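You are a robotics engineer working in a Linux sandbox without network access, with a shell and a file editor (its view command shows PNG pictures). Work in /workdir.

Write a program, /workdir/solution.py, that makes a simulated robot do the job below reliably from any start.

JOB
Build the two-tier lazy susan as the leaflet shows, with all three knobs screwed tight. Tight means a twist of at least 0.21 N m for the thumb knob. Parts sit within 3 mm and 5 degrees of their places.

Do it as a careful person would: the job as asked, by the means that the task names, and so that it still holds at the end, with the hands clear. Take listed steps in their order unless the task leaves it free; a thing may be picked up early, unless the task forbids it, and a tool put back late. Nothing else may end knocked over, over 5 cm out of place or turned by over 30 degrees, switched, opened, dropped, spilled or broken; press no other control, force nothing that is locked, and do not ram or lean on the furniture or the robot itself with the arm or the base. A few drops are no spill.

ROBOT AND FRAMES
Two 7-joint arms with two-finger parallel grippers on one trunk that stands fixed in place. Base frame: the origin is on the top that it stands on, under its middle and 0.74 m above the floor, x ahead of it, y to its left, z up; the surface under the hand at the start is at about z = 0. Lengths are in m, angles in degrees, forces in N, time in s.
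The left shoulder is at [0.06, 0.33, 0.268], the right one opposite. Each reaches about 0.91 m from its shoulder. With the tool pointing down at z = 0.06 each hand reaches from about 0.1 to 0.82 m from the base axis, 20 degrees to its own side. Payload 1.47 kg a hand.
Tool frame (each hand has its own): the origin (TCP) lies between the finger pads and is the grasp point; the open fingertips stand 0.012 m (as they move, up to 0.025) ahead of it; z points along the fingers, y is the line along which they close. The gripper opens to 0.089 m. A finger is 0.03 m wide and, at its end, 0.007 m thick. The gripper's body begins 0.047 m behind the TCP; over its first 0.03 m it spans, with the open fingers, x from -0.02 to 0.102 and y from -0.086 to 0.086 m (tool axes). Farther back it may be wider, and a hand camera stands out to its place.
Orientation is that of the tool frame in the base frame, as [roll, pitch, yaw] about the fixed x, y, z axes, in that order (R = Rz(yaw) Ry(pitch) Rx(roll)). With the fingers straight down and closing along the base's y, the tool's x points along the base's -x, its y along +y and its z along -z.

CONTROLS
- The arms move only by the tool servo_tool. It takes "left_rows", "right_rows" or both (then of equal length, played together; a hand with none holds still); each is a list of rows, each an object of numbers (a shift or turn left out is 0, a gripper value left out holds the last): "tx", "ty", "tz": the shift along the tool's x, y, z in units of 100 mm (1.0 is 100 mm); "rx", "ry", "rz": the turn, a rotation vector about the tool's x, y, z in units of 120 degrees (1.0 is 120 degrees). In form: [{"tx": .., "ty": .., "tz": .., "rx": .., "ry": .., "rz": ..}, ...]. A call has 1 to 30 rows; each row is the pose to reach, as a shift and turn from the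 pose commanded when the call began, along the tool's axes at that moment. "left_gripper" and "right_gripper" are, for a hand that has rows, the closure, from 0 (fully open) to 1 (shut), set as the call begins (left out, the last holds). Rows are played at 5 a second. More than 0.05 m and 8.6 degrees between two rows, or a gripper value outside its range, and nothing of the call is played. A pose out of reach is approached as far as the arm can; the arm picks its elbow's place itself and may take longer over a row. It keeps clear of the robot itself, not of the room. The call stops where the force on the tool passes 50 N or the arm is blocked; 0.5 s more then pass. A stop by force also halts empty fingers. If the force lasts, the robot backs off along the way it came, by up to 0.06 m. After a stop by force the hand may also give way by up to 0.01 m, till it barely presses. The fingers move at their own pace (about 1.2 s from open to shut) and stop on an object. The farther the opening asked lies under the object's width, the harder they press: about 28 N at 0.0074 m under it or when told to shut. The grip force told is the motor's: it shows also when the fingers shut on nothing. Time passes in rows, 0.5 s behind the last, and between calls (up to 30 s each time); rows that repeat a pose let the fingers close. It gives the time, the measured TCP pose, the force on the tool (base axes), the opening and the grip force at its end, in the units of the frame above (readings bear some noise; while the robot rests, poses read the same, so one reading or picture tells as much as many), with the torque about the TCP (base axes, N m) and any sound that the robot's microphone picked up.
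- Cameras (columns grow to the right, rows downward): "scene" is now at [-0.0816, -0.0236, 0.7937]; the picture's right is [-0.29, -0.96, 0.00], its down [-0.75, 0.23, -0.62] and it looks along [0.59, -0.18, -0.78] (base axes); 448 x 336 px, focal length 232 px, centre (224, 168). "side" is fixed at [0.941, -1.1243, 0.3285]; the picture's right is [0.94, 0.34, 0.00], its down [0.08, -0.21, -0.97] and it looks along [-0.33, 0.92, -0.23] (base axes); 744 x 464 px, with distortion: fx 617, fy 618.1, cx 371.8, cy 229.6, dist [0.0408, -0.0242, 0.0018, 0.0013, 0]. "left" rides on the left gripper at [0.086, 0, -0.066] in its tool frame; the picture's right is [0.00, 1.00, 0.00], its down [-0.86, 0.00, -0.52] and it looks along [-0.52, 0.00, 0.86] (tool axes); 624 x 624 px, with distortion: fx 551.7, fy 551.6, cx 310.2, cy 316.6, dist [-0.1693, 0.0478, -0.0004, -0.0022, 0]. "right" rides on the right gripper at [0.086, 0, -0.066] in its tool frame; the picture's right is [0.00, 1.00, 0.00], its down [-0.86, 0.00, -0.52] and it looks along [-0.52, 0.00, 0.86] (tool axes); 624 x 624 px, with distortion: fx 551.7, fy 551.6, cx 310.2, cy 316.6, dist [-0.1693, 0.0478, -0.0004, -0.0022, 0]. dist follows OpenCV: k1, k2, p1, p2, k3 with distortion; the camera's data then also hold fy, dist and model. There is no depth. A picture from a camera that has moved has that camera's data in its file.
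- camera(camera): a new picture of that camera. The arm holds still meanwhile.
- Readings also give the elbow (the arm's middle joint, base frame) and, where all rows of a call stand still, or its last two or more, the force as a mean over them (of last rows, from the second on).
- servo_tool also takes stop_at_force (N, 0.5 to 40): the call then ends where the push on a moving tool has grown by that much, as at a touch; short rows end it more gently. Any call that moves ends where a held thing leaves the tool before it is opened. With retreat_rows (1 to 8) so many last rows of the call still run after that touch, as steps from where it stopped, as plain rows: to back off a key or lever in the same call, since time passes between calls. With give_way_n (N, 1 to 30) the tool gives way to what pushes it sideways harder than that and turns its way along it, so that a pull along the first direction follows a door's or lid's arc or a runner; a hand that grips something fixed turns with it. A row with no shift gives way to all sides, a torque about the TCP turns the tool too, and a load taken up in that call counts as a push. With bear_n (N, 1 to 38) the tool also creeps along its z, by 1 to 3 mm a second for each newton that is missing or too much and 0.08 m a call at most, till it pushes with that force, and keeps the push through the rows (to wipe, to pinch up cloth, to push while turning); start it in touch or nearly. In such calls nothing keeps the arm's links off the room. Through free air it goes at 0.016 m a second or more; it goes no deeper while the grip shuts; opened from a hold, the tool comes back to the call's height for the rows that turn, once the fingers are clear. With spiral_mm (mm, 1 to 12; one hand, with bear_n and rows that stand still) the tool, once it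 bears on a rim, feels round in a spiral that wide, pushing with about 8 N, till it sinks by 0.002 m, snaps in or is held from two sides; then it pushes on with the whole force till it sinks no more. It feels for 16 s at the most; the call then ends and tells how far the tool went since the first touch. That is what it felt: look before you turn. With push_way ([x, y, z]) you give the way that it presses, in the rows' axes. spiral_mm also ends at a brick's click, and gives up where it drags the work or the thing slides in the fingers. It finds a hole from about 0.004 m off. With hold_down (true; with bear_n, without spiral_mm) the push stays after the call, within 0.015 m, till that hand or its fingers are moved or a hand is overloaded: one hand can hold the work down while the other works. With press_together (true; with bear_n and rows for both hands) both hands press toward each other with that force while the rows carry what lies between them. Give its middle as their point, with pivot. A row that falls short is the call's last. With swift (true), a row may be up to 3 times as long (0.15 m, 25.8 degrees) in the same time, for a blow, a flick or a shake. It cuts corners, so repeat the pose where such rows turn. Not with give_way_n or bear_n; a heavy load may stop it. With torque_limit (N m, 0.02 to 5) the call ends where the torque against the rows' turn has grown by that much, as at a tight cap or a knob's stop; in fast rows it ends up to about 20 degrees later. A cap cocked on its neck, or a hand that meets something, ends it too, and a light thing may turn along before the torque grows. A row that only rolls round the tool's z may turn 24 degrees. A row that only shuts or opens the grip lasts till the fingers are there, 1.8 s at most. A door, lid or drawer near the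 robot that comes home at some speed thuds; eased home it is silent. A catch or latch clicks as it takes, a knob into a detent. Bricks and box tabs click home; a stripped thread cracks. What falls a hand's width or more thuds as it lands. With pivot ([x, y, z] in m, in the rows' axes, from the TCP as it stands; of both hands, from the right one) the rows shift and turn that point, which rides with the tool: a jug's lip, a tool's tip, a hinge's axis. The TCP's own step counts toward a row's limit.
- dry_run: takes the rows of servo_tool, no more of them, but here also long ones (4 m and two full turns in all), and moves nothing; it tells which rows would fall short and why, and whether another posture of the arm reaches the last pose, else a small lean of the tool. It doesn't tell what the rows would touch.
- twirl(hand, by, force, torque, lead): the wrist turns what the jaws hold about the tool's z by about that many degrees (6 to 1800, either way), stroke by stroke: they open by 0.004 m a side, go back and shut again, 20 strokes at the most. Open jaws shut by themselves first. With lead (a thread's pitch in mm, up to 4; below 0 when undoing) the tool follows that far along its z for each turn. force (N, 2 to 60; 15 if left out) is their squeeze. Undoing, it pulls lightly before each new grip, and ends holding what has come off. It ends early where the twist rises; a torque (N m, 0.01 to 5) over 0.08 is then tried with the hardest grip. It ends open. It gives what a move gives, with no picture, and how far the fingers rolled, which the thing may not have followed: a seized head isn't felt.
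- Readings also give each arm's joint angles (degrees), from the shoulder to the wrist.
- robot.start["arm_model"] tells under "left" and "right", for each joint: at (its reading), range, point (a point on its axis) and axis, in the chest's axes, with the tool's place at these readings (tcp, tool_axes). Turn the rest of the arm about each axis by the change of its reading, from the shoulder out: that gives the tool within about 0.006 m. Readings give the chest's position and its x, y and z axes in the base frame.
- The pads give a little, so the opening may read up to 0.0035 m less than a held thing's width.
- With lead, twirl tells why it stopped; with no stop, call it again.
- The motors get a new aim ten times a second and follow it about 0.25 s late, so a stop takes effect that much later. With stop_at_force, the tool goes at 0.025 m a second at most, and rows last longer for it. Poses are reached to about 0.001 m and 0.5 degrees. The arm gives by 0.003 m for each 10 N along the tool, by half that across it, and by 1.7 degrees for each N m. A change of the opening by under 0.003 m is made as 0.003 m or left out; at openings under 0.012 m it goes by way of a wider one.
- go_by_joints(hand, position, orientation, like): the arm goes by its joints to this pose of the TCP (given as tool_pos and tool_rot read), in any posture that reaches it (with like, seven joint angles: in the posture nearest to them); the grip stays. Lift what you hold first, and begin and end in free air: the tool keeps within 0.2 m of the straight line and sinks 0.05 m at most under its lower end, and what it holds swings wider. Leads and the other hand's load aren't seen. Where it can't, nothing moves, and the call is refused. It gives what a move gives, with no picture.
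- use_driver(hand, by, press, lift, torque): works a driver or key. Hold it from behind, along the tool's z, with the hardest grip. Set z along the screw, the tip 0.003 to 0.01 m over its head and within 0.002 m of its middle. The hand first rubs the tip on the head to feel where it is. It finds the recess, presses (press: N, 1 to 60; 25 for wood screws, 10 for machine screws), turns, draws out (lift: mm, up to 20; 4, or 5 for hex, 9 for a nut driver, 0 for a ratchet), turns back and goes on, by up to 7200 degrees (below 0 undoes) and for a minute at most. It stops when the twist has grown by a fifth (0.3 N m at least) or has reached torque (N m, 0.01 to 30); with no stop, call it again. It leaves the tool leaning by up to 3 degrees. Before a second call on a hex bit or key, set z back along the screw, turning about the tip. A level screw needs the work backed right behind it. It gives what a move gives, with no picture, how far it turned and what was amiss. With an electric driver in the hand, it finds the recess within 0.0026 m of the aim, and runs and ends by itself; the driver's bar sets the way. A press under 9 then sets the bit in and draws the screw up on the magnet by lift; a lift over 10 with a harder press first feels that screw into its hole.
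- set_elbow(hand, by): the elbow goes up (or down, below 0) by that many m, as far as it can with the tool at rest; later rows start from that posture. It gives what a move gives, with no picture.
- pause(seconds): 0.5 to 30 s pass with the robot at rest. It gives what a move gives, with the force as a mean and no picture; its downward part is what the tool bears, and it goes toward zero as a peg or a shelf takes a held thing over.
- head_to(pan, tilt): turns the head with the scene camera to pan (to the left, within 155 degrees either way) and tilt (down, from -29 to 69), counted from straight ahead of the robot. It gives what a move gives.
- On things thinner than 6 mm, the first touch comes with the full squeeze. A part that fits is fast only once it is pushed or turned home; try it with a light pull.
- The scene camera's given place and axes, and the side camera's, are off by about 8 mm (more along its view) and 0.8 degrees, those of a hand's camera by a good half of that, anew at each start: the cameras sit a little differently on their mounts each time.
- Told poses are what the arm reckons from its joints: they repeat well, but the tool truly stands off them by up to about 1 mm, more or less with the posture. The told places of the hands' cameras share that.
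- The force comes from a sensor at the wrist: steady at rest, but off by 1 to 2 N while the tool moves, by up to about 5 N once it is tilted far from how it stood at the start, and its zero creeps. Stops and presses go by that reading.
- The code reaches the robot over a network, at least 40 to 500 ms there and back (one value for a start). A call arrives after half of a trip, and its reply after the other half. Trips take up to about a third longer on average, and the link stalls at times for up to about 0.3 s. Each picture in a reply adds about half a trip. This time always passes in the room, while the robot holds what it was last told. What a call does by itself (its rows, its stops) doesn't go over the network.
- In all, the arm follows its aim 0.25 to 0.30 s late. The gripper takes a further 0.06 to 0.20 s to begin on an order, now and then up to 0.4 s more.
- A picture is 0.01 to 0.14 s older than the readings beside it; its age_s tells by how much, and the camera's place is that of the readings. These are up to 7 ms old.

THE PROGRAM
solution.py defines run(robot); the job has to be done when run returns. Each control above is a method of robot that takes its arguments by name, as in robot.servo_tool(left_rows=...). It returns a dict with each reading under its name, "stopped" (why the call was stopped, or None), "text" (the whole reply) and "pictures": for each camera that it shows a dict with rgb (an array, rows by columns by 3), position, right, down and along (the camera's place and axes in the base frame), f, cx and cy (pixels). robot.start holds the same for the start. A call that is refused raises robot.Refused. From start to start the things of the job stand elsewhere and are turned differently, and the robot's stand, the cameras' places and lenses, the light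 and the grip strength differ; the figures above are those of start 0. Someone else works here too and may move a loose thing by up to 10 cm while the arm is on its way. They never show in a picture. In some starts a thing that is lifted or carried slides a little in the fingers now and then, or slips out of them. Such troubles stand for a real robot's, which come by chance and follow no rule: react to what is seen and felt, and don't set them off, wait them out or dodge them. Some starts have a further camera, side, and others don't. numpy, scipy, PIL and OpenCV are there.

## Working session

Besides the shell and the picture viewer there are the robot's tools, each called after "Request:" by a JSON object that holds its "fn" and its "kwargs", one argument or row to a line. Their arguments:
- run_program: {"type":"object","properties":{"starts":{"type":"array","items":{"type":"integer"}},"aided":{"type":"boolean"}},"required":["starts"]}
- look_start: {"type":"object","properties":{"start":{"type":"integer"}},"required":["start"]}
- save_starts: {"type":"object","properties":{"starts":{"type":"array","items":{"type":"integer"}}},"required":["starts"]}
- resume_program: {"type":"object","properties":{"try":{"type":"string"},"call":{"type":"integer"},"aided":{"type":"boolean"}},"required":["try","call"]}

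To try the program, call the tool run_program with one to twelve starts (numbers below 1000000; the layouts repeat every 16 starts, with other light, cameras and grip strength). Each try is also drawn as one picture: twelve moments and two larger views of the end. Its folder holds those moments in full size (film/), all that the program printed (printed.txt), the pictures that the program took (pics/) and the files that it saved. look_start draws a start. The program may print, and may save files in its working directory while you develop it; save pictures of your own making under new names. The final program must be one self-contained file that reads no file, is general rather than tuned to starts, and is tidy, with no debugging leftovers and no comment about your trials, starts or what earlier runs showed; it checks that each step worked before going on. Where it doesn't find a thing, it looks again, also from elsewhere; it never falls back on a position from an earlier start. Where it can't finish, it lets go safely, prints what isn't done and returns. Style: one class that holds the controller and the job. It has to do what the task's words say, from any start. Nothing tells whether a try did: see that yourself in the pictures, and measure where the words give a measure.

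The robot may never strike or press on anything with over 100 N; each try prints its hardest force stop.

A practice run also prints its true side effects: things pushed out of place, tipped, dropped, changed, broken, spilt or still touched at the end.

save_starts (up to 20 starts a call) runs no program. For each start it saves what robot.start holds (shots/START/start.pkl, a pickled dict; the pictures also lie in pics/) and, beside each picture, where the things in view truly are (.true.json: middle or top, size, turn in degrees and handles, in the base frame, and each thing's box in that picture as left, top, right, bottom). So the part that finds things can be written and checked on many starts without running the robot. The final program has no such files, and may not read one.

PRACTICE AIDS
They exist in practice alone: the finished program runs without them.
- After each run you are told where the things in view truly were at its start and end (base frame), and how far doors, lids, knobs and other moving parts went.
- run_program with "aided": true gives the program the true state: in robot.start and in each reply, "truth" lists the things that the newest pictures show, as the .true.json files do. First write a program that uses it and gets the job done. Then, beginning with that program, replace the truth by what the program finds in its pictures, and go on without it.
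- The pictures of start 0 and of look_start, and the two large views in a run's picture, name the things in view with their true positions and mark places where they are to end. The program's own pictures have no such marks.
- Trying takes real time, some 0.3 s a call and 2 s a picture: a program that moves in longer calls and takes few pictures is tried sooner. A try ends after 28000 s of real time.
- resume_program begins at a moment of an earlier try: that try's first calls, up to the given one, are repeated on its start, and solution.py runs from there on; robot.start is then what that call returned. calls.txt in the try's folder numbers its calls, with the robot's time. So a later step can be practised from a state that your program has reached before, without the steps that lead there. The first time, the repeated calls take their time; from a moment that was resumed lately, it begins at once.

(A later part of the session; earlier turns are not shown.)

```bash
cd /workdir && sed -n 470,920p p2.py
```

```text
    def top_deck(self):
        return "upper tier" if self.built["upper tier"] else "lower tier"

    def survey(self):
        views = []
        for hand in sorted(SIDES, key=lambda hand: hand != self.hand):
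            self.use(hand)
            views += self.scan()
        self.take_stock(views)

    def rise(self, kind, pose):
        """How far a part stands above the height of its seat."""
        return (pose - self.axis @ SEATS[kind][0])[2, 3]

    def off_seats(self, kind, poses):
        """Those of the poses that are nowhere near a seat, however the carousel is turned."""
        return [pose for pose in poses if abs(apart(pose, self.axis) - SEATS[kind][0][0, 3]) > 0.01
                or abs(self.rise(kind, pose)) > 0.025 or tilt_of(pose) > 20]

    def is_seated(self, kind, pose):
        return tilt_of(pose) < 3 and self.rise(kind, pose) < 0.0035 + THREAD_TRAVEL * (kind == "knob")

    def inspect(self, kind):
        """Measures the assembly from close by and notes which parts of this kind are in place."""
        support = SUPPORT[kind]
        self.grip(FULL_GAP)
        spot = self.axis @ shift(z=SEATS[support][0][2, 3] + 0.04 * (support == "lower tier"))
        swing = 45 + 10 * (self.surveys % 3)
        views = [self.look_at(spot, 0.25, heading, 15) for heading in (swing, -swing)]
        self.loose[kind] = self.off_seats(kind, self.loose[kind])
        if kind.endswith("tier"):
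            self.inspect_tier(views, kind)
        else:
            self.inspect_seats(views, kind)
        self.inspector = self.hand

    def inspect_tier(self, views, kind):
        pose = refit(views, kind, self.axis @ SEATS[kind][0], 0.009, self.standing_on(kind))
        self.built[kind] = []
        if pose is None:
            self.measure_deck(views, SUPPORT[kind])
        elif self.is_seated(kind, pose):
            self.built[kind] = SEATS[kind]
            self.follow_deck(pose)
        else:
            self.loose[kind] = [pose]

    def inspect_seats(self, views, kind):
        deck = SUPPORT[kind]
        vacant = [inv(self.axis @ SEATS[deck][0]) @ seat for seat in self.free_seats(kind)]
        self.measure_deck(views, deck, placed(MODELS[kind], vacant))
        self.built[kind] = []
        for seat in SEATS[kind]:
            pose = refit(views, kind, self.axis @ seat, 0.009)
            if pose is not None and self.is_seated(kind, pose):
                self.built[kind].append(seat @ shift(z=self.rise(kind, pose) * (kind == "knob")))
            elif pose is not None:
                self.loose[kind].insert(0, pose)
        self.measure_deck(views, deck)

    def measure_deck(self, views, deck, guests=()):
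        seat = self.axis @ SEATS[deck][0]
        pose = refit(views, deck, seat, 0.009, self.standing_on(deck), guests)
        if pose is None:
            raise RuntimeError(f"the {deck} isn't where it was")
        self.follow_deck(pose)
        self.axis[2, 3] = np.clip(self.axis[2, 3] + pose[2, 3] - seat[2, 3], -0.002, 0.002)

    def follow_deck(self, pose):
        self.axis = shift(*pose[:2, 3], self.axis[2, 3]) @ turn("z", yaw_of(pose))

    def standing_on(self, deck):
        """The solids of fitted posts and knobs that show above a part, in that part's frame."""
        shapes = [shape for kind in ("post", "knob")
                  for shape in placed(MODELS[kind], [inv(SEATS[deck][0]) @ seat for seat in self.built[kind]])]
        return [shape for shape in shapes if shape.z1 > 0.008]

    # ------------------------------------------------------------ planning

    def free_seats(self, kind, turned=0):
        return [self.axis @ turn("z", turned) @ seat @ shift(z=THREAD_TRAVEL * (kind == "knob"))
                for seat in SEATS[kind] if all(apart(seat, taken) > 0.02 for taken in self.built[kind])]

    def maps(self, but=None):
        return [height_map(self.obstacles(but), margin) for margin in (0.004, 0.014)]

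    def plan(self, kind, pose, targets, maps, seating=True):
        """The easiest way for one hand to bring a part to one of the targets, or None."""
        spins = [turn("z", angle) for angle in range(0, 360, SYMMETRY[kind])]

        def easiest(hand, way, poses):
            options = [place @ spin for place in poses for spin in spins]
            costs = [strain(hand, option @ way.tool, way.width + 0.016, maps) for option in options]
            return min(costs), options[int(np.argmin(costs))]

        plans = []
        for hand, way in product(SIDES, GRASPS[kind] if targets else []):
            cost, source = easiest(hand, way, [pose])
            if cost < np.inf and (way.seats or not seating):
                more, target = easiest(hand, way, targets)
                cost += more + way.cost + 0.5 * (hand != self.hand)
                spin = inv(pose) @ source
                plans.append(Plan(cost, hand, kind, pose, spin @ way.tool, way.width, target @ inv(spin)))
        return min((plan for plan in plans if plan.cost < np.inf), key=lambda plan: plan.cost, default=None)

    def bare_places(self, kind, attitudes, toward, but=None):
        """Yields, spot by spot and nearest first, the poses in which a part could be put down there."""
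        heights = height_map(self.obstacles(but), 0.03)
        spots = [shift(x, y) for x, y in grid(np.arange(0.36, 0.72, 0.03), span(0.66, 0.03))
                 if (self.table.find_simplex(grid((x - 0.01, x + 0.04), y)) >= 0).all()]
        for spot in sorted(spots, key=lambda spot: apart(spot, toward)):
            poses = [resting(kind, spot @ attitude @ inv(middle_of(kind))) for attitude in attitudes]
            poses = [pose for pose in poses if apart(spot, self.axis) > 0.17 and headroom(heights, pose, CLOUDS[kind]) > 0
                     and looks_bare(self.overview, apply(pose, CLOUDS[kind]))]
            if poses:
                yield poses

    def plan_aside(self, kind, pose, toward):
        """A plan to stand a part on a bare spot, or else to lay it where it can be stood up next."""
        maps = self.maps(but=pose)
        stands = sum(islice(self.bare_places(kind, [np.eye(4)], toward, pose), 0, 40, 3), [])
        for stand in stands:
            if plan := self.plan(kind, pose, [stand], maps, seating=False):
                return plan
        on_side = [turn("yz", (90, angle)) for angle in range(0, 360, 30)]
        for lies in islice(self.bare_places(kind, on_side, toward, pose), 0, 40, 2):
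            lies = [lie for lie in lies if self.plan(kind, lie, stands[:4], [maps[1]] * 2, seating=False)]
            if plan := self.plan(kind, pose, lies, maps, seating=False):
                return plan
        raise RuntimeError(f"no hand can take hold of the {kind}")

    # ------------------------------------------------------------ handling parts

    def pick(self, plan):
        """Looks at the part from two sides, grips it and lifts it clear."""
        kind, pose, opening = plan.kind, plan.pose, plan.width + 0.016
        self.use(plan.hand)
        self.grip(0.06)
        top = apply(pose, CLOUDS[kind])[:, 2].max()
        lift = shift(z=top + 0.015 - apply(pose @ plan.grasp, hand_points(opening))[:, 2].min())
        heading = coordinates(self.hand, pose @ plan.grasp)[5] / DEG - bearing(self.hand, pose)
        distance = 0.26 if kind.endswith("tier") else 0.2
        views = [self.look_at(pose @ middle_of(kind), distance, heading - np.copysign(60, heading), 5)]
        for _ in range(4):
            pose = refit(views, kind, pose)
            if pose is None or refit(views[-1:], kind, pose, play=MM) is None:
                raise RuntimeError(f"the {kind} isn't where it was")
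            if len(views) > 1 and apart(pose @ plan.grasp, self.tool) < 0.003:
                break
            self.travel(lift @ pose @ plan.grasp)
            views.append(self.look())
        self.move(lift @ pose @ plan.grasp)
        self.grip(opening)
        if self.descend(lift[2, 3], 3 * MM, 5) and self.tool[2, 3] > (pose @ plan.grasp)[2, 3] + 0.003:
            raise RuntimeError(f"the fingers met something above the {kind}")
        self.grip(0)
        if abs(self.gap - plan.width) > min(0.004, plan.width / 2):
            raise RuntimeError(f"the fingers didn't close on the {kind}")
        hold = inv(self.look().tool) @ pose
        hold = shift(y=-(hold @ plan.grasp)[1, 3]) @ hold
        if plan.width < 0.005:
            hold = shift(z=0.02) @ turn("x", np.copysign(RIM_SAG, hold[1, 3])) @ shift(z=-0.02) @ hold
        self.load = SimpleNamespace(kind=kind, gripped=hold, hold=hold, width=self.gap, origin=pose, views=[])
        self.loose[kind] = [other for other in self.loose[kind] if other is not plan.pose]
        self.move(shift(z=0.028) @ self.tool)

    def holding(self):
        return self.load is not None and self.gap > self.load.width / 2

    def check_load(self):
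        """Makes sure that the part is still held well and sees how it sits in the fingers."""
        load = self.load
        if not self.holding():
            raise RuntimeError(f"the {load.kind} slipped out of the fingers")
        load.views = [*load.views[-1:], self.look()]
        load.hold = held_pose(load.views, load.kind, load.gripped)
        if load.kind != "post" and norm((load.hold - load.gripped)[:3, 3]) > 0.004:
            raise RuntimeError(f"the {load.kind} slid in the fingers")
        return load.views[-1]

    def lower_load(self, target, height):
        """Lowers the load from height onto target; returns whether it went home without catching."""
        self.move(shift(z=height) @ target @ inv(self.load.hold))
        before = self.torque()
        self.descend(height + 0.004)
        levered = self.load.kind == "upper tier" and norm(self.torque() - before) > 0.22
        return (self.tool @ self.load.hold - target)[2, 3] < 0.001 + 0.4 * ENTRY[self.load.kind] and not levered

    def release(self):
        """Opens the fingers and lifts them off the part."""
        kind, pose = self.load.kind, self.tool @ self.load.hold
        self.loose[kind].insert(0, pose)
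        self.grip(self.load.width + 0.011)
        self.load = None
        lowest = apply(self.tool, hand_points(round(self.gap, 3)))[:, 2].min()
        self.move(shift(z=apply(pose, CLOUDS[kind])[:, 2].max() + 0.015 - lowest) @ self.tool)

    def seat_load(self, target):
        """Brings the load over its seat, lines it up by sight and lowers it home."""
        kind = self.load.kind
        self.travel(shift(z=ENTRY[kind] + (0.018 if kind in DISCS else 0.034)) @ target @ inv(self.load.hold))
        for dx, dy in ((0, 0), (0, 0), (1.2, 0), (-1.2, 0), (0, 1.2), (0, -1.2), (2.7, 0), (-2.7, 0), (4.4, 0), (-4.4, 0)):
            for _ in range(3):
                target = self.sight_seat(self.check_load()) @ target
                goal = shift(z=ENTRY[kind] + 0.006) @ target @ inv(self.load.hold)
                if norm(goal[:3, 3] - self.tool[:3, 3]) < 0.002 and angle_between(goal, self.tool) < 1.5:
                    break
                self.move(goal)
            aside = shift(*self.tool[:2, :2] @ (dx * MM, dy * MM))
            if self.lower_load(aside @ target, ENTRY[kind] + 0.005):
                return self.release()
            self.move(goal)
        raise RuntimeError(f"the {kind} didn't go into its place")

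    def sight_seat(self, view):
        """Measures the support past the load; returns how far it stands from where it was taken to be."""
        kind = self.load.kind
        if kind.endswith("tier"):
            return np.eye(4)
        support = SUPPORT[kind]
        before = self.axis @ SEATS[support][0]
        pose, quality = fit([without(view, [(kind, view.tool @ self.load.hold)])], MODELS[support] + self.standing_on(support),
                            before, (1, 1, 0, 0, 0, 2 * (kind != "ring")), reach=6)
        if quality < 0.3:
            raise RuntimeError(f"the {support} isn't where it was")
        self.axis = pose @ inv(SEATS[support][0])
        return pose @ inv(before)

    def set_aside(self, kind, pose, toward):
        plan = self.plan_aside(kind, pose, toward)
        self.pick(plan)
        self.put_down(plan.target)

    def put_down(self, target):
        self.travel(shift(z=0.028) @ target @ inv(self.load.hold))
        self.descend(0.042, 1.5 * MM)
        self.release()

    def turn_carousel(self, angle):
        """Pinches the top tier's rim and leads it round by angle."""
        rim = SEATS[self.top_deck()][0][2, 3] + MODELS[self.top_deck()][0].z1
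        steps = np.linspace(0, angle, 2 + int(abs(angle) / 15))
        maps = [height_map(self.clutter, margin) for margin in (0.004, 0.014)]
        options = []
        for hand, side, spin in product(SIDES, (1, -1), range(0, 360, 15)):
            pinch = grasp((0, 93.5 * side, rim / MM - 8), 3, spin=spin).tool
            if min(apart(pinch, station) for station in STATIONS) > 0.055:
                way = [self.axis @ turn("z", step) @ pinch for step in steps]
                options.append((max(strain(hand, tool, 0.02, maps) for tool in way), hand, way))
        cost, hand, way = min(options, key=lambda option: option[0])
        if cost == np.inf:
            raise RuntimeError("no hand can turn the carousel")
        self.use(hand)
        self.grip(0.018)
        self.travel(shift(z=0.025) @ way[0])
        if self.descend(0.025, 2 * MM):
            raise RuntimeError("the fingers met something above the rim")
        self.grip(0)
        self.glide([coordinates(hand, tool) for tool in way], 0.005)
        self.grip(0.016)
        self.axis, self.inspector = self.axis @ turn("z", angle), None
        self.move(shift(z=0.03) @ self.tool)

    def arrange(self, kind):
        """A plan for the next part of this kind; turns the carousel or regrips the part where needed."""
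        for _ in range(6):
            parts = [(pose, self.maps(but=pose)) for pose in self.loose[kind][:self.lacking(kind)]]
            if not parts:
                raise RuntimeError(f"no loose {kind} was seen")
            for angle in sorted(range(-180, 180, 20), key=abs) if self.built["lower tier"] else [0]:
                plans = [self.plan(kind, pose, self.free_seats(kind, angle), maps) for pose, maps in parts]
                if any(plans):
                    break
            if not any(plans):
                pose, _ = parts[self.surveys % len(parts)]
                self.set_aside(kind, pose, shift(0.5, pose[1, 3]) if tilt_of(pose) > 20 else shift(0.45))
            elif angle:
                self.turn_carousel(np.clip(angle + np.copysign(20, angle), -120, 120))
            else:
                return min(filter(None, plans), key=lambda plan: plan.cost)
        raise RuntimeError(f"the {kind} can't be brought to its place")

    def add(self, kind):
        """Puts all parts of a kind in their places and checks each by sight."""
        if kind in ("ring", "lower tier"):
            self.clear_space()
        if self.inspector is None and (self.built["ring"] or self.surveys):
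            self.use("left" if self.axis[1, 3] > -0.1 * SIDES[self.hand] else "right")
            self.inspect(kind)
        for _ in range(12):
            if not self.lacking(kind):
                return
            plan = self.arrange(kind)
            known = len(self.loose[kind] + self.built[kind])
            self.use(plan.hand)
            if self.inspector == plan.hand:
                self.pick(plan)
                self.seat_load(plan.target)
            self.inspect(kind)
            if len(self.loose[kind] + self.built[kind]) < known:
                raise RuntimeError(f"a {kind} has left its place")
        raise RuntimeError(f"the {kind} doesn't stay in its place")

    def clear_space(self):
        """Moves away what lies on the base, and knobs that the tiers would put out of the hand's reach."""
        for kind, room in (("lower tier", 0.1), ("ring", 0.06), ("knob", 0.135)):
            for pose in self.off_seats(kind, self.loose[kind][:3]):
                if apart(pose, self.axis) < room:
                    self.set_aside(kind, pose, pose)

    # ------------------------------------------------------------ screwing

    def roll(self, angle, sink=0.0, stride=23, **options):
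        """Rolls the tool clockwise about its own axis; returns whether it went the whole way."""
        shares = np.linspace(0, 1, 2 + int(abs(angle) / stride))[1:]
        return self.follow([self.tool @ shift(z=sink * s) @ turn("z", angle * s) for s in shares], **options)

    def torque(self):
        return np.array(self.reading[self.hand + "_wrist_torque"])

    def knob_grip(self, knob):
        """The tool pose that takes a knob across the carousel's radius, with the wrist wound back."""
        x, y, _ = knob[:3, 3] - self.axis[:3, 3]
        wound = bearing(self.hand, knob) + 70
        heading = wound + wrap(np.degrees(np.arctan2(y, x)) - wound, 180)
        return shift(x, y, 0.17) @ shift(*self.axis[:3, 3]) @ pointing_down(heading)

    def reach_knob(self, station):
        """Sets the open fingers of the hand that reaches it best round a knob."""
        def spare(hand, angle):
            return spare_reach(hand, self.axis @ turn("z", angle) @ STATIONS[station] @ shift(z=0.21) @ pointing_down(0))

        hand = max(SIDES, key=lambda hand: min(spare(hand, 0), 0.03) + 0.001 * (hand == self.hand))
        if spare(hand, 0) < 0.005:
            self.turn_carousel(max((-90, -60, 60, 90), key=lambda angle: spare(hand, angle)))
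        self.use(hand)
        self.inspect("knob")
        if self.lacking("knob"):
            raise RuntimeError("a knob isn't on its stud")
        self.grip(0.04)
        knob = self.axis @ self.built["knob"][station]
        self.travel(shift(z=0.036) @ self.knob_grip(knob))
        seen, _ = fit([self.look()], MODELS["knob"], knob, (0.3, 0.3, 0, 0, 0, 0), reach=6)
        self.move(shift(z=0.025) @ seen @ inv(knob) @ self.knob_grip(knob))
        if self.descend(0.025, 2.5 * MM, 5):
            raise RuntimeError("the fingers met something above the knob")

    def wind_back(self, start):
        """Lets go of the knob without any twist left in the frame, and rolls back to start."""
        self.grip(0.037)
        angle = (coordinates(self.hand, self.tool)[5] - coordinates(self.hand, start)[5]) / DEG
        self.roll(angle, self.tool[2, 3] - start[2, 3])

    def ease_off(self, rest):
        for _ in range(8):
            if self.torque()[2] - rest < 0.04:
                break
            self.roll(-np.clip(15 * (self.torque()[2] - rest), 1, 4))

    def screw(self, station):
        """Runs a knob down its stud stroke by stroke, then tightens it in small steps."""
        self.add("knob")
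        self.reach_knob(station)
        start, rest = self.tool, self.torque()[2]
        stroke = coordinates(self.hand, start)[5] / DEG - bearing(self.hand, start) + 150
        for _ in range(int(3600 / stroke)):
            self.grip(0)
            if abs(self.gap - 0.028) > 0.004:
                raise RuntimeError("the fingers didn't close on the knob")
            snug = not self.roll(stroke, stroke / 360 * MM, 18, torque_limit=0.08)
            self.ease_off(rest)
            self.wind_back(start)
            if snug:
                break
        rest = self.torque()[2]
        self.grip(0)
        twists = [0.0]
        while max(twists) < TIGHT_AIM and len(twists) < 25:
            self.roll(5)
            twists.append(self.torque()[2] - rest)
            if len(twists) > 4 and max(twists[:-3]) > max(TIGHT, max(twists) - 0.005):
                break
        self.ease_off(rest)
        self.grip(0.04)
        self.move(shift(z=0.04) @ self.tool)
        if max(twists) < TIGHT:
            raise RuntimeError("the knob didn't come tight")

    def check_knobs(self):
        """Looks whether all knobs have run down onto the tier, and screws any that hasn't."""
        self.inspect("knob")
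        self.add("knob")
        for station in range(3):
            if self.rise("knob", self.axis @ self.built["knob"][station]) > THREAD_TRAVEL / 2:
                self.screw(station)

    # ------------------------------------------------------------ the job

    def refuge(self):
        """Where to put the load down when a step has failed."""
        load, maps = self.load, self.maps()
        attitude = shift(*-load.origin[:3, 3]) @ load.origin
        for pose, in [] if load.kind in DISCS else self.bare_places(load.kind, [attitude], shift(0.5, load.origin[1, 3])):
            if strain(self.hand, pose @ inv(load.hold), 0.04, maps) < np.inf:
                return pose
        return load.origin

    def let_go(self):
        """Puts down what is still held, opens the fingers and lifts the hand clear."""
        with suppress(RuntimeError):
            if self.holding():
                self.put_down(self.refuge())
        if self.holding():
            self.descend(0.18, 2 * MM)
        self.load = None
        self.grip(min(self.gap + 0.014, FULL_GAP))
        with suppress(RuntimeError):
            self.move(shift(z=np.clip(0.22 - self.tool[2, 3], 0.01, 0.1)) @ self.tool)

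    def attempt(self, step, *arguments):
        """Tries a step several times, looking over the table anew after each failure."""
        for tried in range(8):
            try:
                if tried and self.table is not None:
                    self.survey()
                step(*arguments)
                return True
            except (RuntimeError, self.robot.Refused) as trouble:
                print(f"Setback: {trouble}")
                self.surveys += 1
                self.inspector = None
                self.let_go()
        return False

    def build(self):
        steps = [("find the parts", self.get_ready), ("clear the space round the base", self.clear_space)]
        steps += [(f"fit each {kind}", self.add, kind) for kind in GRASPS]
        steps += [(f"tighten knob {station + 1}", self.screw, station) for station in range(3)]
        steps += [("check the knobs", self.check_knobs)]
        for self.hand in SIDES:
            self.raise_elbow()
        while steps and self.attempt(*steps[0][1:]):
            steps.pop(0)
        with suppress(RuntimeError):
            self.park()
        print("Not done: " + "; ".join(step[0] for step in steps) if steps else "The lazy susan is built.")


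def run(robot):
    LazySusanBuilder(robot).build()
```

```bash
cd /workdir && cat dbg.py dv.py lg.sh ed.py; nproc; df -h /workdir | tail -1
```

```text
# ================================================================ development logging
import builtins, pickle, time, traceback, functools
_LOG = SimpleNamespace(calls=0, t=0.0, depth=0, pics=[], truth=[], me=None)
def _w(*a):
    with open('log.txt', 'a') as f: f.write('%4d %6.1f ' % (_LOG.calls, _LOG.t) + ' ' * _LOG.depth + ' '.join(map(str, a)) + '\n')
def print(*a):
    builtins.print(_LOG.calls, *a); _w('PRINT', *a)
def _S(x):
    if isinstance(x, np.ndarray) and x.shape == (4, 4): return '(%.1f %.1f %.1f y%.1f t%.1f)' % (*(x[:3, 3] * 1e3), yaw_of(x), tilt_of(x))
    if isinstance(x, Plan): return 'Plan[%.1f %s %s at %s tool %s -> %s tool %s]' % (x.cost, x.hand, x.kind, _S(x.pose), _S(x.pose @ x.grasp), _S(x.target), _S(x.target @ x.grasp))
    if isinstance(x, Solid): return ''
    if isinstance(x, SimpleNamespace): return 'v%s' % getattr(x, 'n', '?')
    if isinstance(x, (list, tuple)): return '[' + ' '.join(map(_S, x)) + ']'
    if isinstance(x, dict): return '{' + ' '.join('%s:%s' % (k, _S(v)) for k, v in x.items()) + '}'
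    if isinstance(x, (float, np.floating)): return '%.4g' % x
    return str(x)
_NAMES = {'base': 'lazy susan base', 'ring': 'ball ring', 'post': 'square post', 'knob': 'thumb knob'}
def _T(kind, pose=None):
    o = [t for t in _LOG.truth or [] if t['name'] == _NAMES.get(kind, kind)]
    c = lambda t: np.array(t.get('centre', t.get('top')))
    if pose is not None and o: o = [min(o, key=lambda t: norm(c(t) - pose[:3, 3]))]
    return ' '.join('T<%.1f %.1f %.1f y%s t%s>' % (*(c(t)[:2] * 1e3), t['foot_top_z'][0] * 1e3, t.get('yaw'), t.get('tilt')) for t in o)
class _Robot:
    def __init__(s, r): s._r = r; s.start = r.start; s.Refused = r.Refused
    def __getattr__(s, name):
        def call(**kw):
            _LOG.calls += 1
            r = getattr(s._r, name)(**kw)
            _LOG.t = r.get('time', _LOG.t)
            if name == 'camera': _LOG.truth = r.get('truth')
            else:
                h = _LOG.me.hand
                extra = {k: v for k, v in r.items() if not k.startswith(('left_', 'right_', 'chest', 'head')) and 'allow a turn' not in k and k not in ('stopped', 'text', 'time', 'truth', 'pictures', 'arm_model')}
                with open('moves.txt', 'a') as f:
                    f.write('%4d %6.1f %s %s n%d %s pos %s rot %s F %s M %s gap %s gf %s j %s %s %s\n' % (_LOG.calls, _LOG.t, name[:5], h[0], len(kw.get(h + '_rows', [])), {k[-8:]: round(v, 2) for k, v in kw.items() if isinstance(v, (int, float))} or '', r[h + '_tool_pos'], r[h + '_tool_rot'], r[h + '_wrist_force'], r[h + '_wrist_torque'], r[h + '_finger_gap'], r[h + '_grasp_force'], [round(j) for j in r[h + '_joint angles']], r['stopped'] or '', extra or ''))
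                extra = {k: v for k, v in extra.items() if 'mean' not in k and not k.startswith('stopped')}
                if extra: _w('EXTRA', extra)
            return r
        return call
def _trace(f, method=True, after=None):
    @functools.wraps(f)
    def g(*a, **kw):
        args = a[1:] if method else a
        if method and f.__name__ in _OPEN: _w(f.__name__ + ':', *map(_S, args))
        _LOG.depth += 1; t = time.process_time()
        try: out = f(*a, **kw)
        finally: _LOG.depth -= 1
        t = time.process_time() - t
        if after or f.__name__ not in _OPEN: _w(f.__name__, *(map(_S, args) if f.__name__ not in _OPEN else ''), '=>', _S(out), after(a, out) if after else '', '%.0fs' % t if t > 2 else '')
        return out
    return g
_OPEN = ('pick', 'seat_load', 'set_aside', 'put_down', 'turn_carousel', 'add', 'screw', 'tighten', 'survey', 'let_go', 'inspect', 'release')
_B = LazySusanBuilder
_AFTER = {'inspect': lambda a, o: 'axis ' + _S(a[0].axis) + ' built ' + _S(a[0].built[a[1]]),
          'take_stock': lambda a, o: 'axis ' + _S(a[0].axis) + ' ' + _S(a[0].loose),
          'calibrate': lambda a, o: _S(a[0].corrections[a[0].hand]), 'screw': lambda a, o: '', 'tighten': lambda a, o: '',
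          'find_surroundings': lambda a, o: _S(a[0].leaflet)}
for _n in set(_OPEN) | set(_AFTER) | {'lower_load', 'sight_seat'}:
    if hasattr(_B, _n): setattr(_B, _n, _trace(getattr(_B, _n), True, _AFTER.get(_n)))
refit = _trace(refit, False, lambda a, o: _T(a[1], a[2]))
held_pose = _trace(held_pose, False, lambda a, o: 'world ' + _S(a[0][-1].tool @ o) + _T(a[1], a[0][-1].tool))
_look = _B.look
def _look2(self):
    v = _look(self); v.n = _LOG.calls
    _LOG.pics.append(dict(n=v.n, hand=self.hand, gap=v.gap, corr=self.corrections[self.hand], told=v.told, focal=v.focal, centre=v.centre, dist=v.distortion, truth=_LOG.truth,
                          load=self.load and dict(vars(self.load)), axis=self.axis, built=dict(self.built), loose={k: list(p) for k, p in self.loose.items()}, leaflet=self.leaflet, by=[f.name for f in traceback.extract_stack()[-7:-1] if f.name != 'g']))
    pickle.dump(_LOG.pics, open('pics.pkl', 'wb'))
    return v
_B.look = _look2
def run(robot):
    _LOG.me = _B(_Robot(robot))
    try: _LOG.me.build()
    except Exception: print(traceback.format_exc()[-1500:])
    _w('cpu', time.process_time())
from p1 import *
import pickle,time
from mont import mont
np.set_printoptions(precision=2,suppress=True,linewidth=200)
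def load(run,n,corr=np.eye(4)):
    d=pickle.load(open(f'/workdir/runs/{run}/{n}.pkl','rb'));h=list(d['pictures'])[0]
    v=make_view(d['pictures'][h],d[h+'_finger_gap'],corr);v.d=d;v.hand=h
    return v
def draw(v,items,scale=1,crop=None):
    im=v.rgb.copy()
    cs,_=cv2.findContours(1-v.hidden,cv2.RETR_LIST,cv2.CHAIN_APPROX_NONE);cv2.drawContours(im,cs,-1,(0,90,255),1)
    im=cv2.resize(im,None,fx=scale,fy=scale,interpolation=cv2.INTER_CUBIC)
    al=[]
    for m,T in items:
        _,uv,_=model_edges(v,MODELS[m] if isinstance(m,str) else m,inv(v.pose)@T);uv=uv[v.hidden[nearest(v,uv)]==0]; al.append(uv)
        for p in (uv+0.5)*scale-0.5: cv2.circle(im,(int(round(p[0])),int(round(p[1]))),1,(255,0,0),-1)
    if crop and len(np.vstack(al)):
        a=np.vstack(al);c=((a.min(0)+a.max(0))/2*scale)
        im=cv2.getRectSubPix(im,(crop,crop),(float(int(c[0]))+.5,float(int(c[1]))+.5))
    return im
NAMES={'base':'lazy susan base','ring':'ball ring','post':'square post','knob':'thumb knob'}
def S(T): return '(%.1f %.1f %.1f y%.1f t%.1f)'%(*(T[:3,3]*1e3),yaw_of(T),tilt_of(T))
import glob,json
from PIL import Image
exec(open('/workdir/p2.py').read())
_P={}
def rundir(run):
    return run if run.startswith('/') else sorted(glob.glob(f'/workdir/runs/{run}'))[-1]
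def metas(run):
    d=rundir(run)
    if d not in _P:_P[d]={m['n']:m for m in pickle.load(open(d+'/pics.pkl','rb'))}
    return _P[d]
def V(run,n,corr=None):
    m=metas(run)[n];T=m['told']
    fs=sorted([f for f in glob.glob(rundir(run)+'/pics/*.png') if '/000_' not in f],key=lambda f:int(f.split('/')[-1].split('_')[0]))
    fs=fs[len(fs)-len(metas(run)):]; m['file']=fs[list(metas(run)).index(n)]
    rgb=np.array(Image.open(m['file']).convert('RGB'))
    v=make_view(dict(rgb=rgb,position=T[:3,3],right=T[:3,0],down=T[:3,1],along=T[:3,2],f=m['focal'][0],fy=m['focal'][1],cx=m['centre'][0],cy=m['centre'][1],dist=m['dist']),m['gap'],m['corr'] if corr is None else corr)
    v.m=m;v.n=n;return v
def tline(R,a,b,names):
    last=None
    for n,m in metas(R).items():
        if a<=n<=b and m['truth']:
            s=' '.join('%s(%.0f %.0f %.0f y%.0f t%s)'%(t['name'].split()[-1][0],*(np.array(t['centre'][:2])*1e3),t['foot_top_z'][0]*1e3,t['yaw'],t['tilt']) for t in m['truth'] if t['name'] in [NAMES.get(k,k) for k in names])
            if s and s!=last: print(n,s,end=' | ');last=s
    print()
def picks(R):
    "yields (kind, origin pose, pre-grasp ns, grip n, carry ns)"
    M=list(metas(R).values())
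    for i,m in enumerate(M):
        if m['load'] and not M[i-1]['load']:
            j=i
            while j<len(M) and M[j]['load']: j+=1
            k=i-2
            while 'look_at' not in M[k]['by']: k-=1
            yield m['load']['kind'],m['load']['origin'],[x['n'] for x in M[k:i-1]],M[i-1]['n'],[x['n'] for x in M[i:j]]
def surveys(R):
    "lists of the ten scan views' numbers"
    ns=[n for n,m in metas(R).items() if 'scan' in m['by']]
    return [ns[i:i+10] for i in range(0,len(ns)-9,10)]
def corrs(R):
    return {m['hand']:m['corr'] for m in metas(R).values()}
def SV(R,ns):
    c=corrs(R);return [V(R,n,c[metas(R)[n]['hand']]) for n in ns]
def truths(vs,kind):
    o=[]
    for v in vs:
        for t in v.m['truth'] or []:
            if t['name']==NAMES.get(kind,kind):
                c=np.array(t.get('centre',t.get('top')))
                if all(norm(c[:2]-p[:2]*MM)>0.004 for p in o): o.append(np.r_[c[:2]*1e3,t['foot_top_z'][0]*1e3,t.get('yaw',0),t.get('tilt',0)])
    return o
RUNS=['011_start2']+['012_start%d'%s for s in (0,1,3,4,7,10)]
def fake(R,n):
    m=metas(R)[n];B=LazySusanBuilder.__new__(LazySusanBuilder)
    B.axis=m['axis'].copy();B.built={k:[min(SEATS[k],key=lambda s:apart(s,p)) for p in v] for k,v in m['built'].items()};B.loose={k:list(v) for k,v in m['loose'].items()};B.hand=m['hand'];B.leaflet=m['leaflet'];B.surveys=0;B.load=None
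    B.clutter=leaflet_points(B.leaflet);B.grip=lambda g:None
    return B
#!/bin/sh
# lg.sh run from to [pattern]
awk -v a=$2 -v b=$3 '$1>=a && $1<=b' /workdir/runs/$1/log.txt | grep -v "release:\|inspect:" | grep -E "${4:-.}" | sed 's/^ *//;s/  */ /g' | cut -d' ' -f1,3- | cut -c1-${W:-200}
def edit(path,*pairs):
    s=open(path).read()
    for a,b in zip(pairs[::2],pairs[1::2]):
        if isinstance(a,tuple):
            assert s.count(a[0])==1,('start',a[0],s.count(a[0]))
            i=s.index(a[0]);j=s.index(a[1],i+1) if a[1] else len(s);s=s[:i]+b+s[j:]
        else:
            assert s.count(a)==1,(a,s.count(a));s=s.replace(a,b)
    open(path,'w').write(s)
2
/dev/vda        252G  2.6G   79G   4% /
```

Request:
{"fn": "run_program", "kwargs": {
  "starts": [4,7,0,1,10,13],
  "aided": true
}}

```text
start 4: the program ran to its end; ended at 946 s after 406 calls; force stops 0; side effects: lazy post3 on the floor; picture: runs/013_start4/film.png
truly, at the start (base frame, m): lazy susan base middle [0.552, -0.053, 0.021], turned -68.0 degrees; ball ring middle [0.624, 0.19, 0.014], turned 94.0 degrees; lower tier middle [0.517, -0.391, 0.021], turned -169.0 degrees; square post middle [0.624, -0.22, 0.066], turned 97.0 degrees; square post middle [0.636, -0.284, 0.066], turned 97.0 degrees; square post middle [0.643, -0.349, 0.066], turned 97.0 degrees; upper tier middle [0.487, 0.309, 0.017], turned 59.0 degrees; thumb knob middle [0.645, 0.312, 0.024], turned -86.0 degrees; thumb knob middle [0.636, 0.376, 0.024], turned -86.0 degrees; thumb knob middle [0.621, 0.083, 0.015], turned 171.0 degrees; upper tier board middle [0.533, 0.269, 0.005], turned 94.0 degrees; lazy susan leaflet middle [0.225, -0.054, 0.133], turned 94.0 degrees; lower tier board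 middle [0.532, -0.341, 0.011], turned 97.0 degrees
truly, at the end (base frame, m): lazy susan base middle [0.552, -0.053, 0.021], turned -68.0 degrees; ball ring middle [0.552, -0.053, 0.017], turned 64.0 degrees; lower tier middle [0.552, -0.053, 0.034], turned -74.0 degrees; square post middle [0.616, -0.035, 0.083], turned 106.0 degrees; square post middle [0.505, -0.007, 0.083], turned 136.0 degrees; square post middle [0.772, -0.481, -0.734], turned 90.0 degrees; upper tier middle [0.487, 0.309, 0.017], turned 59.0 degrees; thumb knob middle [0.645, 0.312, 0.024], turned -86.0 degrees; thumb knob middle [0.636, 0.376, 0.024], turned -86.0 degrees; thumb knob middle [0.621, 0.083, 0.015], turned 171.0 degrees; lower tier board middle [0.532, -0.341, 0.011], turned 97.0 degrees; small yellow t-shirt middle [0.302, 0.561, 0.032], its own corners (two of the hem, then the upper outer ends) [[0.381, 0.565, 0.001], [0.309, 0.557, 0.001], [0.253, 0.659, 0.001], [0.357, 0.484, 0.001]], the middle of its top edge [0.218, 0.584, 0.005], 21% lying open; upper tier board middle [0.533, 0.269, 0.005], turned 94.0 degrees
180 Setback: a move was cut short: stopped in row 7 (right hand): the held thing left the tool; the commanded pose is now the measured one
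211 Setback: no loose post was seen
242 Setback: no loose post was seen
273 Setback: no loose post was seen
304 Setback: no loose post was seen
335 Setback: no loose post was seen
368 Setback: no loose post was seen
402 Setback: the post isn't where it was
406 Not done: fit each post; fit each upper tier; fit each knob; tighten knob 1; tighten knob 2; tighten knob 3; check the knobs

start 7: the program ran to its end; ended at 1373 s after 676 calls; force stops 0; side effects: none; picture: runs/013_start7/film.png
truly, at the start (base frame, m): lazy susan base middle [0.415, -0.045, 0.021], turned 101.0 degrees; ball ring middle [0.566, 0.172, 0.014], turned 89.0 degrees; lower tier middle [0.382, -0.356, 0.021], turned -93.0 degrees; square post middle [0.584, -0.203, 0.066], turned 91.0 degrees; square post middle [0.59, -0.268, 0.066], turned 91.0 degrees; square post middle [0.591, -0.333, 0.066], turned 91.0 degrees; upper tier middle [0.441, 0.303, 0.017], turned 54.0 degrees; thumb knob middle [0.599, 0.292, 0.024], turned -91.0 degrees; thumb knob middle [0.667, 0.363, 0.015], turned -107.0 degrees; thumb knob middle [0.537, 0.071, 0.015], turned -145.0 degrees; lazy susan leaflet middle [0.182, -0.003, 0.133], turned 96.0 degrees; lower tier board middle [0.481, -0.315, 0.011], turned 91.0 degrees; upper tier board middle [0.483, 0.259, 0.005], turned 89.0 degrees
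truly, at the end (base frame, m): lazy susan base middle [0.415, -0.045, 0.021], turned 101.0 degrees; ball ring middle [0.415, -0.046, 0.017], turned 59.0 degrees; lower tier middle [0.415, -0.045, 0.034], turned -35.0 degrees; square post middle [0.349, -0.039, 0.083], turned 82.0 degrees; square post middle [0.453, 0.009, 0.083], turned 142.0 degrees; square post middle [0.443, -0.105, 0.083], turned 112.0 degrees; upper tier middle [0.415, -0.045, 0.134], turned 86.0 degrees; thumb knob middle [0.442, -0.105, 0.145], turned -164.0 degrees; thumb knob middle [0.453, 0.009, 0.145], turned 104.0 degrees; thumb knob middle [0.349, -0.039, 0.145], turned -166.0 degrees; lower tier board middle [0.481, -0.315, 0.011], turned 91.0 degrees; upper tier board middle [0.483, 0.259, 0.005], turned 89.0 degrees; small yellow t-shirt middle [0.252, 0.561, 0.032], its own corners (two of the hem, then the upper outer ends) [[0.331, 0.565, 0.001], [0.259, 0.557, 0.001], [0.203, 0.659, 0.001], [0.307, 0.484, 0.001]], the middle of its top edge [0.168, 0.584, 0.005], 21% lying open
254 Setback: the knob isn't where it was
342 Setback: the fingers met something above the knob
385 Setback: the fingers met something above the knob
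676 The lazy susan is built.

start 0: the program ran to its end; ended at 1583 s after 701 calls; force stops 0; side effects: none; picture: runs/013_start0/film.png
truly, at the start (base frame, m): lazy susan base middle [0.538, -0.164, 0.021], turned 109.0 degrees; ball ring middle [0.66, 0.025, 0.014], turned 90.0 degrees; lower tier middle [0.464, -0.532, 0.021], turned -66.0 degrees; square post middle [0.683, -0.347, 0.066], turned 91.0 degrees; square post middle [0.688, -0.412, 0.066], turned 91.0 degrees; square post middle [0.689, -0.477, 0.066], turned 91.0 degrees; upper tier middle [0.484, 0.203, 0.017], turned -91.0 degrees; thumb knob middle [0.66, 0.177, 0.024], turned 6.0 degrees; thumb knob middle [0.717, 0.217, 0.024], turned -18.0 degrees; thumb knob middle [0.488, 0.007, 0.024], turned 93.0 degrees; lazy susan leaflet middle [0.256, -0.152, 0.133], turned 83.0 degrees; upper tier board middle [0.575, 0.11, 0.005], turned 90.0 degrees; small yellow t-shirt middle [0.352, 0.411, 0.032], its own corners (two of the hem, then the upper outer ends) [[0.431, 0.415, 0.001], [0.359, 0.407, 0.001], [0.303, 0.509, 0.001], [0.407, 0.334, 0.001]], the middle of its top edge [0.268, 0.434, 0.005], 21% lying open; lower tier board middle [0.579, -0.458, 0.011], turned 91.0 degrees
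truly, at the end (base frame, m): lazy susan base middle [0.538, -0.164, 0.021], turned 109.0 degrees; ball ring middle [0.539, -0.165, 0.017], turned 75.0 degrees; lower tier middle [0.538, -0.164, 0.034], turned -14.0 degrees; square post middle [0.474, -0.183, 0.083], turned 104.0 degrees; square post middle [0.586, -0.209, 0.083], turned 135.0 degrees; square post middle [0.554, -0.1, 0.083], turned 74.0 degrees; upper tier middle [0.537, -0.164, 0.134], turned -134.0 degrees; thumb knob middle [0.554, -0.1, 0.145], turned -40.0 degrees; thumb knob middle [0.586, -0.209, 0.145], turned -108.0 degrees; thumb knob middle [0.474, -0.183, 0.145], turned 13.0 degrees; lower tier board middle [0.579, -0.458, 0.011], turned 91.0 degrees; small yellow t-shirt middle [0.352, 0.411, 0.032], its own corners (two of the hem, then the upper outer ends) [[0.431, 0.415, 0.001], [0.359, 0.407, 0.001], [0.303, 0.509, 0.001], [0.407, 0.334, 0.001]], the middle of its top edge [0.268, 0.434, 0.005], 21% lying open
105 Setback: the lower tier slid in the fingers
154 Setback: a move was cut short: stopped in row 16 (right hand): the held thing left the tool; the commanded pose is now the measured one
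300 Setback: the upper tier slid in the fingers
350 Setback: the upper tier slid in the fingers
701 The lazy susan is built.

start 1: the program ran to its end; ended at 1324 s after 544 calls; force stops 0; side effects: none; picture: runs/013_start1/film.png
truly, at the start (base frame, m): lazy susan base middle [0.521, 0.246, 0.021], turned -25.0 degrees; ball ring middle [0.66, 0.425, 0.014], turned 90.0 degrees; lower tier middle [0.546, 0.012, 0.021], turned 169.0 degrees; square post middle [0.677, 0.031, 0.066], turned 89.0 degrees; square post middle [0.681, -0.034, 0.066], turned 89.0 degrees; square post middle [0.68, -0.099, 0.066], turned 89.0 degrees; upper tier middle [0.473, 0.552, 0.017], turned -91.0 degrees; thumb knob middle [0.703, 0.527, 0.024], turned -18.0 degrees; thumb knob middle [0.612, 0.65, 0.024], turned -14.0 degrees; thumb knob middle [0.689, 0.328, 0.015], turned -23.0 degrees; lazy susan leaflet middle [0.264, 0.109, 0.133], turned 100.0 degrees; lower tier board middle [0.571, -0.078, 0.011], turned 89.0 degrees
truly, at the end (base frame, m): lazy susan base middle [0.521, 0.246, 0.021], turned -25.0 degrees; ball ring middle [0.521, 0.246, 0.017], turned 60.0 degrees; lower tier middle [0.521, 0.246, 0.034], turned 134.0 degrees; square post middle [0.505, 0.31, 0.083], turned 101.0 degrees; square post middle [0.584, 0.227, 0.083], turned 71.0 degrees; square post middle [0.473, 0.2, 0.083], turned 131.0 degrees; upper tier middle [0.522, 0.245, 0.134], turned -106.0 degrees; thumb knob middle [0.584, 0.227, 0.145], turned -67.0 degrees; thumb knob middle [0.473, 0.2, 0.145], turned -80.0 degrees; thumb knob middle [0.505, 0.31, 0.145], turned -45.0 degrees; upper tier board middle [0.575, 0.51, 0.005], turned 90.0 degrees
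66 Setback: the ring isn't where it was
544 The lazy susan is built.

start 10: the program ran to its end; ended at 1401 s after 636 calls; force stops 0; side effects: none; picture: runs/013_start10/film.png
truly, at the start (base frame, m): lazy susan base middle [0.497, -0.088, 0.021], turned 178.0 degrees; ball ring middle [0.61, 0.075, 0.014], turned 90.0 degrees; lower tier middle [0.42, -0.476, 0.021], turned 75.0 degrees; square post middle [0.649, -0.323, 0.066], turned 86.0 degrees; square post middle [0.65, -0.388, 0.066], turned 86.0 degrees; square post middle [0.646, -0.453, 0.066], turned 86.0 degrees; upper tier middle [0.415, 0.207, 0.017], turned -2.0 degrees; thumb knob middle [0.64, 0.195, 0.024], turned -90.0 degrees; thumb knob middle [0.635, 0.26, 0.024], turned -90.0 degrees; thumb knob middle [0.613, -0.077, 0.015], turned -38.0 degrees; upper tier board middle [0.525, 0.16, 0.005], turned 90.0 degrees; lazy susan leaflet middle [0.254, -0.132, 0.133], turned 91.0 degrees
truly, at the end (base frame, m): lazy susan base middle [0.497, -0.088, 0.021], turned 178.0 degrees; ball ring middle [0.497, -0.088, 0.017], turned 75.0 degrees; lower tier middle [0.497, -0.088, 0.034], turned -163.0 degrees; square post middle [0.542, -0.04, 0.083], turned 135.0 degrees; square post middle [0.516, -0.151, 0.083], turned 104.0 degrees; square post middle [0.433, -0.073, 0.083], turned 164.0 degrees; upper tier middle [0.497, -0.088, 0.134], turned -43.0 degrees; thumb knob middle [0.433, -0.073, 0.145], turned -136.0 degrees; thumb knob middle [0.516, -0.151, 0.145], turned -152.0 degrees; thumb knob middle [0.542, -0.04, 0.145], turned 7.0 degrees; lower tier board middle [0.537, -0.426, 0.011], turned 86.0 degrees; small yellow t-shirt middle [0.302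, 0.461, 0.032], its own corners (two of the hem, then the upper outer ends) [[0.381, 0.465, 0.001], [0.309, 0.457, 0.001], [0.253, 0.559, 0.001], [0.357, 0.384, 0.001]], the middle of its top edge [0.218, 0.484, 0.005], 21% lying open
216 Setback: a move was cut short: stopped in row 8 (right hand): the held thing left the tool; the commanded pose is now the measured one
284 Setback: the fingers didn't close on the knob
328 Setback: the knob slid in the fingers
636 The lazy susan is built.

start 13: the program ran to its end; ended at 1204 s after 594 calls; force stops 0; side effects: none; picture: runs/013_start13/film.png
truly, at the start (base frame, m): lazy susan base middle [0.493, -0.019, 0.021], turned -60.0 degrees; ball ring middle [0.61, 0.175, 0.014], turned 90.0 degrees; lower tier middle [0.419, -0.388, 0.021], turned -62.0 degrees; square post middle [0.63, -0.21, 0.066], turned 90.0 degrees; square post middle [0.635, -0.275, 0.066], turned 90.0 degrees; square post middle [0.635, -0.34, 0.066], turned 90.0 degrees; upper tier middle [0.482, 0.303, 0.017], turned 55.0 degrees; thumb knob middle [0.662, 0.292, 0.024], turned -128.0 degrees; thumb knob middle [0.717, 0.391, 0.015], turned -167.0 degrees; thumb knob middle [0.495, 0.148, 0.024], turned -90.0 degrees; lazy susan leaflet middle [0.223, -0.002, 0.133], turned 87.0 degrees; upper tier board middle [0.525, 0.26, 0.005], turned 90.0 degrees
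truly, at the end (base frame, m): lazy susan base middle [0.493, -0.019, 0.021], turned -60.0 degrees; ball ring middle [0.492, -0.02, 0.017], turned 60.0 degrees; lower tier middle [0.493, -0.019, 0.034], turned -46.0 degrees; square post middle [0.43, -0.001, 0.083], turned 165.0 degrees; square post middle [0.509, -0.084, 0.083], turned 104.0 degrees; square post middle [0.54, 0.026, 0.083], turned 134.0 degrees; upper tier middle [0.493, -0.019, 0.134], turned -46.0 degrees; thumb knob middle [0.54, 0.026, 0.151], turned -160.0 degrees; thumb knob middle [0.511, 0.269, 0.023], turned -116.0 degrees; thumb knob middle [0.509, -0.084, 0.151], turned -136.0 degrees; lower tier board middle [0.525, -0.32, 0.011], turned 90.0 degrees; small yellow t-shirt middle [0.302, 0.561, 0.032], its own corners (two of the hem, then the upper outer ends) [[0.381, 0.565, 0.001], [0.309, 0.557, 0.001], [0.253, 0.659, 0.001], [0.357, 0.484, 0.001]], the middle of its top edge [0.218, 0.584, 0.005], 21% lying open; upper tier board middle [0.525, 0.26, 0.005], turned 90.0 degrees
269 Setback: no hand can take hold of the knob
331 Setback: the fingers met something above the knob
389 Setback: the fingers met something above the knob
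428 Setback: the fingers met something above the knob
469 Setback: the fingers met something above the knob
508 Setback: the fingers met something above the knob
549 Setback: the fingers met something above the knob
590 Setback: the fingers met something above the knob
594 Not done: fit each knob; tighten knob 1; tighten knob 2; tighten knob 3; check the knobs
```

```bash
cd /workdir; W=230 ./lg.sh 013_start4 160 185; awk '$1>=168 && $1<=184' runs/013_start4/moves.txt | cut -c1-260
```

```text
166 refit [v164 v166] lower tier (551.6 -52.8 23.2 y15.5 t0.0) 0.009 [ ] [ ] => (552.1 -52.4 23.2 y15.8 t0.2) T<552.0 -53.0 22.0 y-74.0 t0> 
166 refit [v164 v166] post (615.6 -34.5 27.2 y15.8 t0.0) 0.009 => (615.7 -34.2 28.5 y15.3 t0.0) T<616.0 -35.0 26.0 y106.0 t0> 
166 refit [v164 v166] post (504.8 -6.4 27.2 y135.8 t0.0) 0.009 => (504.5 -6.5 27.8 y135.3 t0.1) T<505.0 -7.0 26.0 y136.0 t0> 
166 refit [v164 v166] post (535.8 -116.4 27.2 y-104.2 t0.0) 0.009 => None T<505.0 -7.0 26.0 y136.0 t0> 
166 refit [v164 v166] lower tier (552.1 -52.4 23.2 y15.8 t0.0) 0.009 [ ] [] => (552.1 -52.4 23.2 y15.8 t0.1) T<552.0 -53.0 22.0 y-74.0 t0> 
166 inspect => None axis (552.1 -52.4 1.2 y15.8 t0.0) built [(66.0 0.0 26.0 y0.0 t0.0) (-33.0 57.2 26.0 y120.0 t0.0)] 
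166 pick: Plan[0.1 right post at (642.9 -348.0 10.0 y5.4 t0.0) tool (642.9 -348.0 105.9 y5.4 t180.0) -> (535.9 -116.4 27.2 y-14.2 t0.0) tool (535.9 -116.4 123.1 y-14.2 t180.0)]
169 refit [v169] post (642.9 -348.0 10.0 y5.4 t0.0) => (640.8 -345.4 6.0 y8.1 t0.0) T<643.0 -349.0 9.0 y97.0 t0> 
169 refit [v169] post (640.8 -345.4 6.0 y8.1 t0.0) => (640.9 -345.5 6.2 y8.5 t0.1) T<643.0 -349.0 9.0 y97.0 t0> 
171 refit [v169 v171] post (640.8 -345.4 6.0 y8.1 t0.0) => (642.8 -347.8 10.7 y6.2 t0.1) T<643.0 -349.0 9.0 y97.0 t0> 
171 refit [v171] post (642.8 -347.8 10.7 y6.2 t0.1) => (642.2 -347.8 9.3 y6.1 t0.1) T<643.0 -349.0 9.0 y97.0 t0> 
173 refit [v169 v171 v173] post (642.8 -347.8 10.7 y6.2 t0.1) => (642.9 -347.8 10.7 y6.2 t0.1) T<643.0 -349.0 9.0 y97.0 t0> 
173 refit [v173] post (642.9 -347.8 10.7 y6.2 t0.1) => (642.4 -347.8 9.9 y6.0 t0.1) T<643.0 -349.0 9.0 y97.0 t0> 
179 seat_load: (535.9 -116.4 27.2 y-14.2 t0.0)
180 PRINT Setback: a move was cut short: stopped in row 7 (right hand): the held thing left the tool; the commanded pose is now the measured one
180 let_go:
181 EXTRA {'heard': 'thud'}
182 survey:
 168  383.1 servo r n11  pos [0.6471, -0.3549, 0.171] rot [-179.9, -5.1, -54.5] F [-0.1, 0.4, -0.2] M [-0.07, 0.01, 0.01] gap 0.0595 gf 0.0 j [4, 23, -6, 97, -2, 57, 54]  
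 170  386.9 servo r n14  pos [0.6414, -0.3451, 0.1589] rot [179.8, 0.0, 8.1] F [-0.2, 0.4, -0.4] M [-0.06, -0.01, 0.02] gap 0.0595 gf 0.1 j [-5, 25, 4, 95, -2, 60, -8]  
 172  388.6 servo r n4  pos [0.6429, -0.3494, 0.1631] rot [-179.8, 0.0, 6.2] F [-0.1, 0.5, -0.4] M [-0.07, 0.0, 0.01] gap 0.0595 gf 0.1 j [-6, 25, 4, 95, -2, 60, -7]  
 174  390.4 servo r n4 {'at_force': 12} pos [0.643, -0.3482, 0.164] rot [-179.8, -0.1, 6.2] F [-0.2, 0.4, -0.4] M [-0.06, -0.01, 0.01] gap 0.0595 gf 0.0 j [-5, 25, 4, 94, -2, 61, -7]  
 175  391.9 servo r n1 {'_gripper': 0.68} pos [0.643, -0.3482, 0.164] rot [-179.8, -0.1, 6.2] F [-0.2, 0.4, -0.4] M [-0.05, -0.02, 0.01] gap 0.0276 gf 0.1 j [-5, 25, 4, 95, -2, 60, -7]  
 176  396.5 servo r n20 {'at_force': 5} pos [0.6427, -0.348, 0.1066] rot [-179.8, 0.0, 6.2] F [-0.1, 0.6, -0.3] M [-0.07, -0.01, 0.01] gap 0.0276 gf 0.0 j [-5, 29, 4, 98, -2, 53, -7]  
 177  398.0 servo r n1 {'_gripper': 1.0} pos [0.6427, -0.348, 0.1067] rot [-179.8, 0.0, 6.2] F [-0.2, 0.3, -0.1] M [-0.08, -0.01, 0.01] gap 0.012 gf 27.9 j [-5, 29, 4, 98, -2, 53, -7]  
 179  400.6 servo r n9 {'at_force': 12} pos [0.643, -0.3479, 0.1345] rot [-179.8, 0.0, 6.2] F [-0.2, 0.6, -0.9] M [-0.09, -0.01, 0.01] gap 0.012 gf 27.6 j [-5, 27, 4, 97, -2, 56, -7]  
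 180  402.5 servo r n16  pos [0.604, -0.2655, 0.1553] rot [180.0, 0.0, -0.8] F [-0.3, 0.5, -0.4] M [-0.08, -0.02, 0.01] gap 0.0 gf 23.1 j [2, 19, 6, 105, -2, 56, 9] stopped in row 7 (right hand): the held thing left the tool; the commanded pose is now the meas
 181  403.7 servo r n1 {'_gripper': 0.84} pos [0.6039, -0.2652, 0.1555] rot [180.0, 0.0, -0.7] F [-0.3, 0.5, -0.2] M [-0.07, -0.03, 0.01] gap 0.0139 gf 0.1 j [2, 19, 6, 105, -2, 56, 9]  {'heard': 'thud'}
 182  407.6 servo r n16 {'at_force': 12} pos [0.6039, -0.2652, 0.2202] rot [180.0, 0.0, -0.7] F [-0.3, 0.5, -0.4] M [-0.08, -0.03, 0.02] gap 0.0139 gf 0.0 j [2, 15, 6, 99, -2, 66, 9]  
 183  409.5 servo r n1 {'_gripper': 0.0} pos [0.6039, -0.2652, 0.2199] rot [180.0, 0.0, -0.7] F [-0.4, 0.4, -0.3] M [-0.07, -0.04, 0.02] gap 0.0888 gf 0.1 j [2, 15, 6, 99, -2, 66, 9]  
 184  411.8 servo r n8  pos [0.6006, -0.1094, 0.3401] rot [-179.8, -11.9, -0.3] F [-0.2, 0.3, -0.3] M [-0.05, -0.03, 0.01] gap 0.0888 gf 0.0 j [14, 12, 12, 87, -8, 70, 27]  
```

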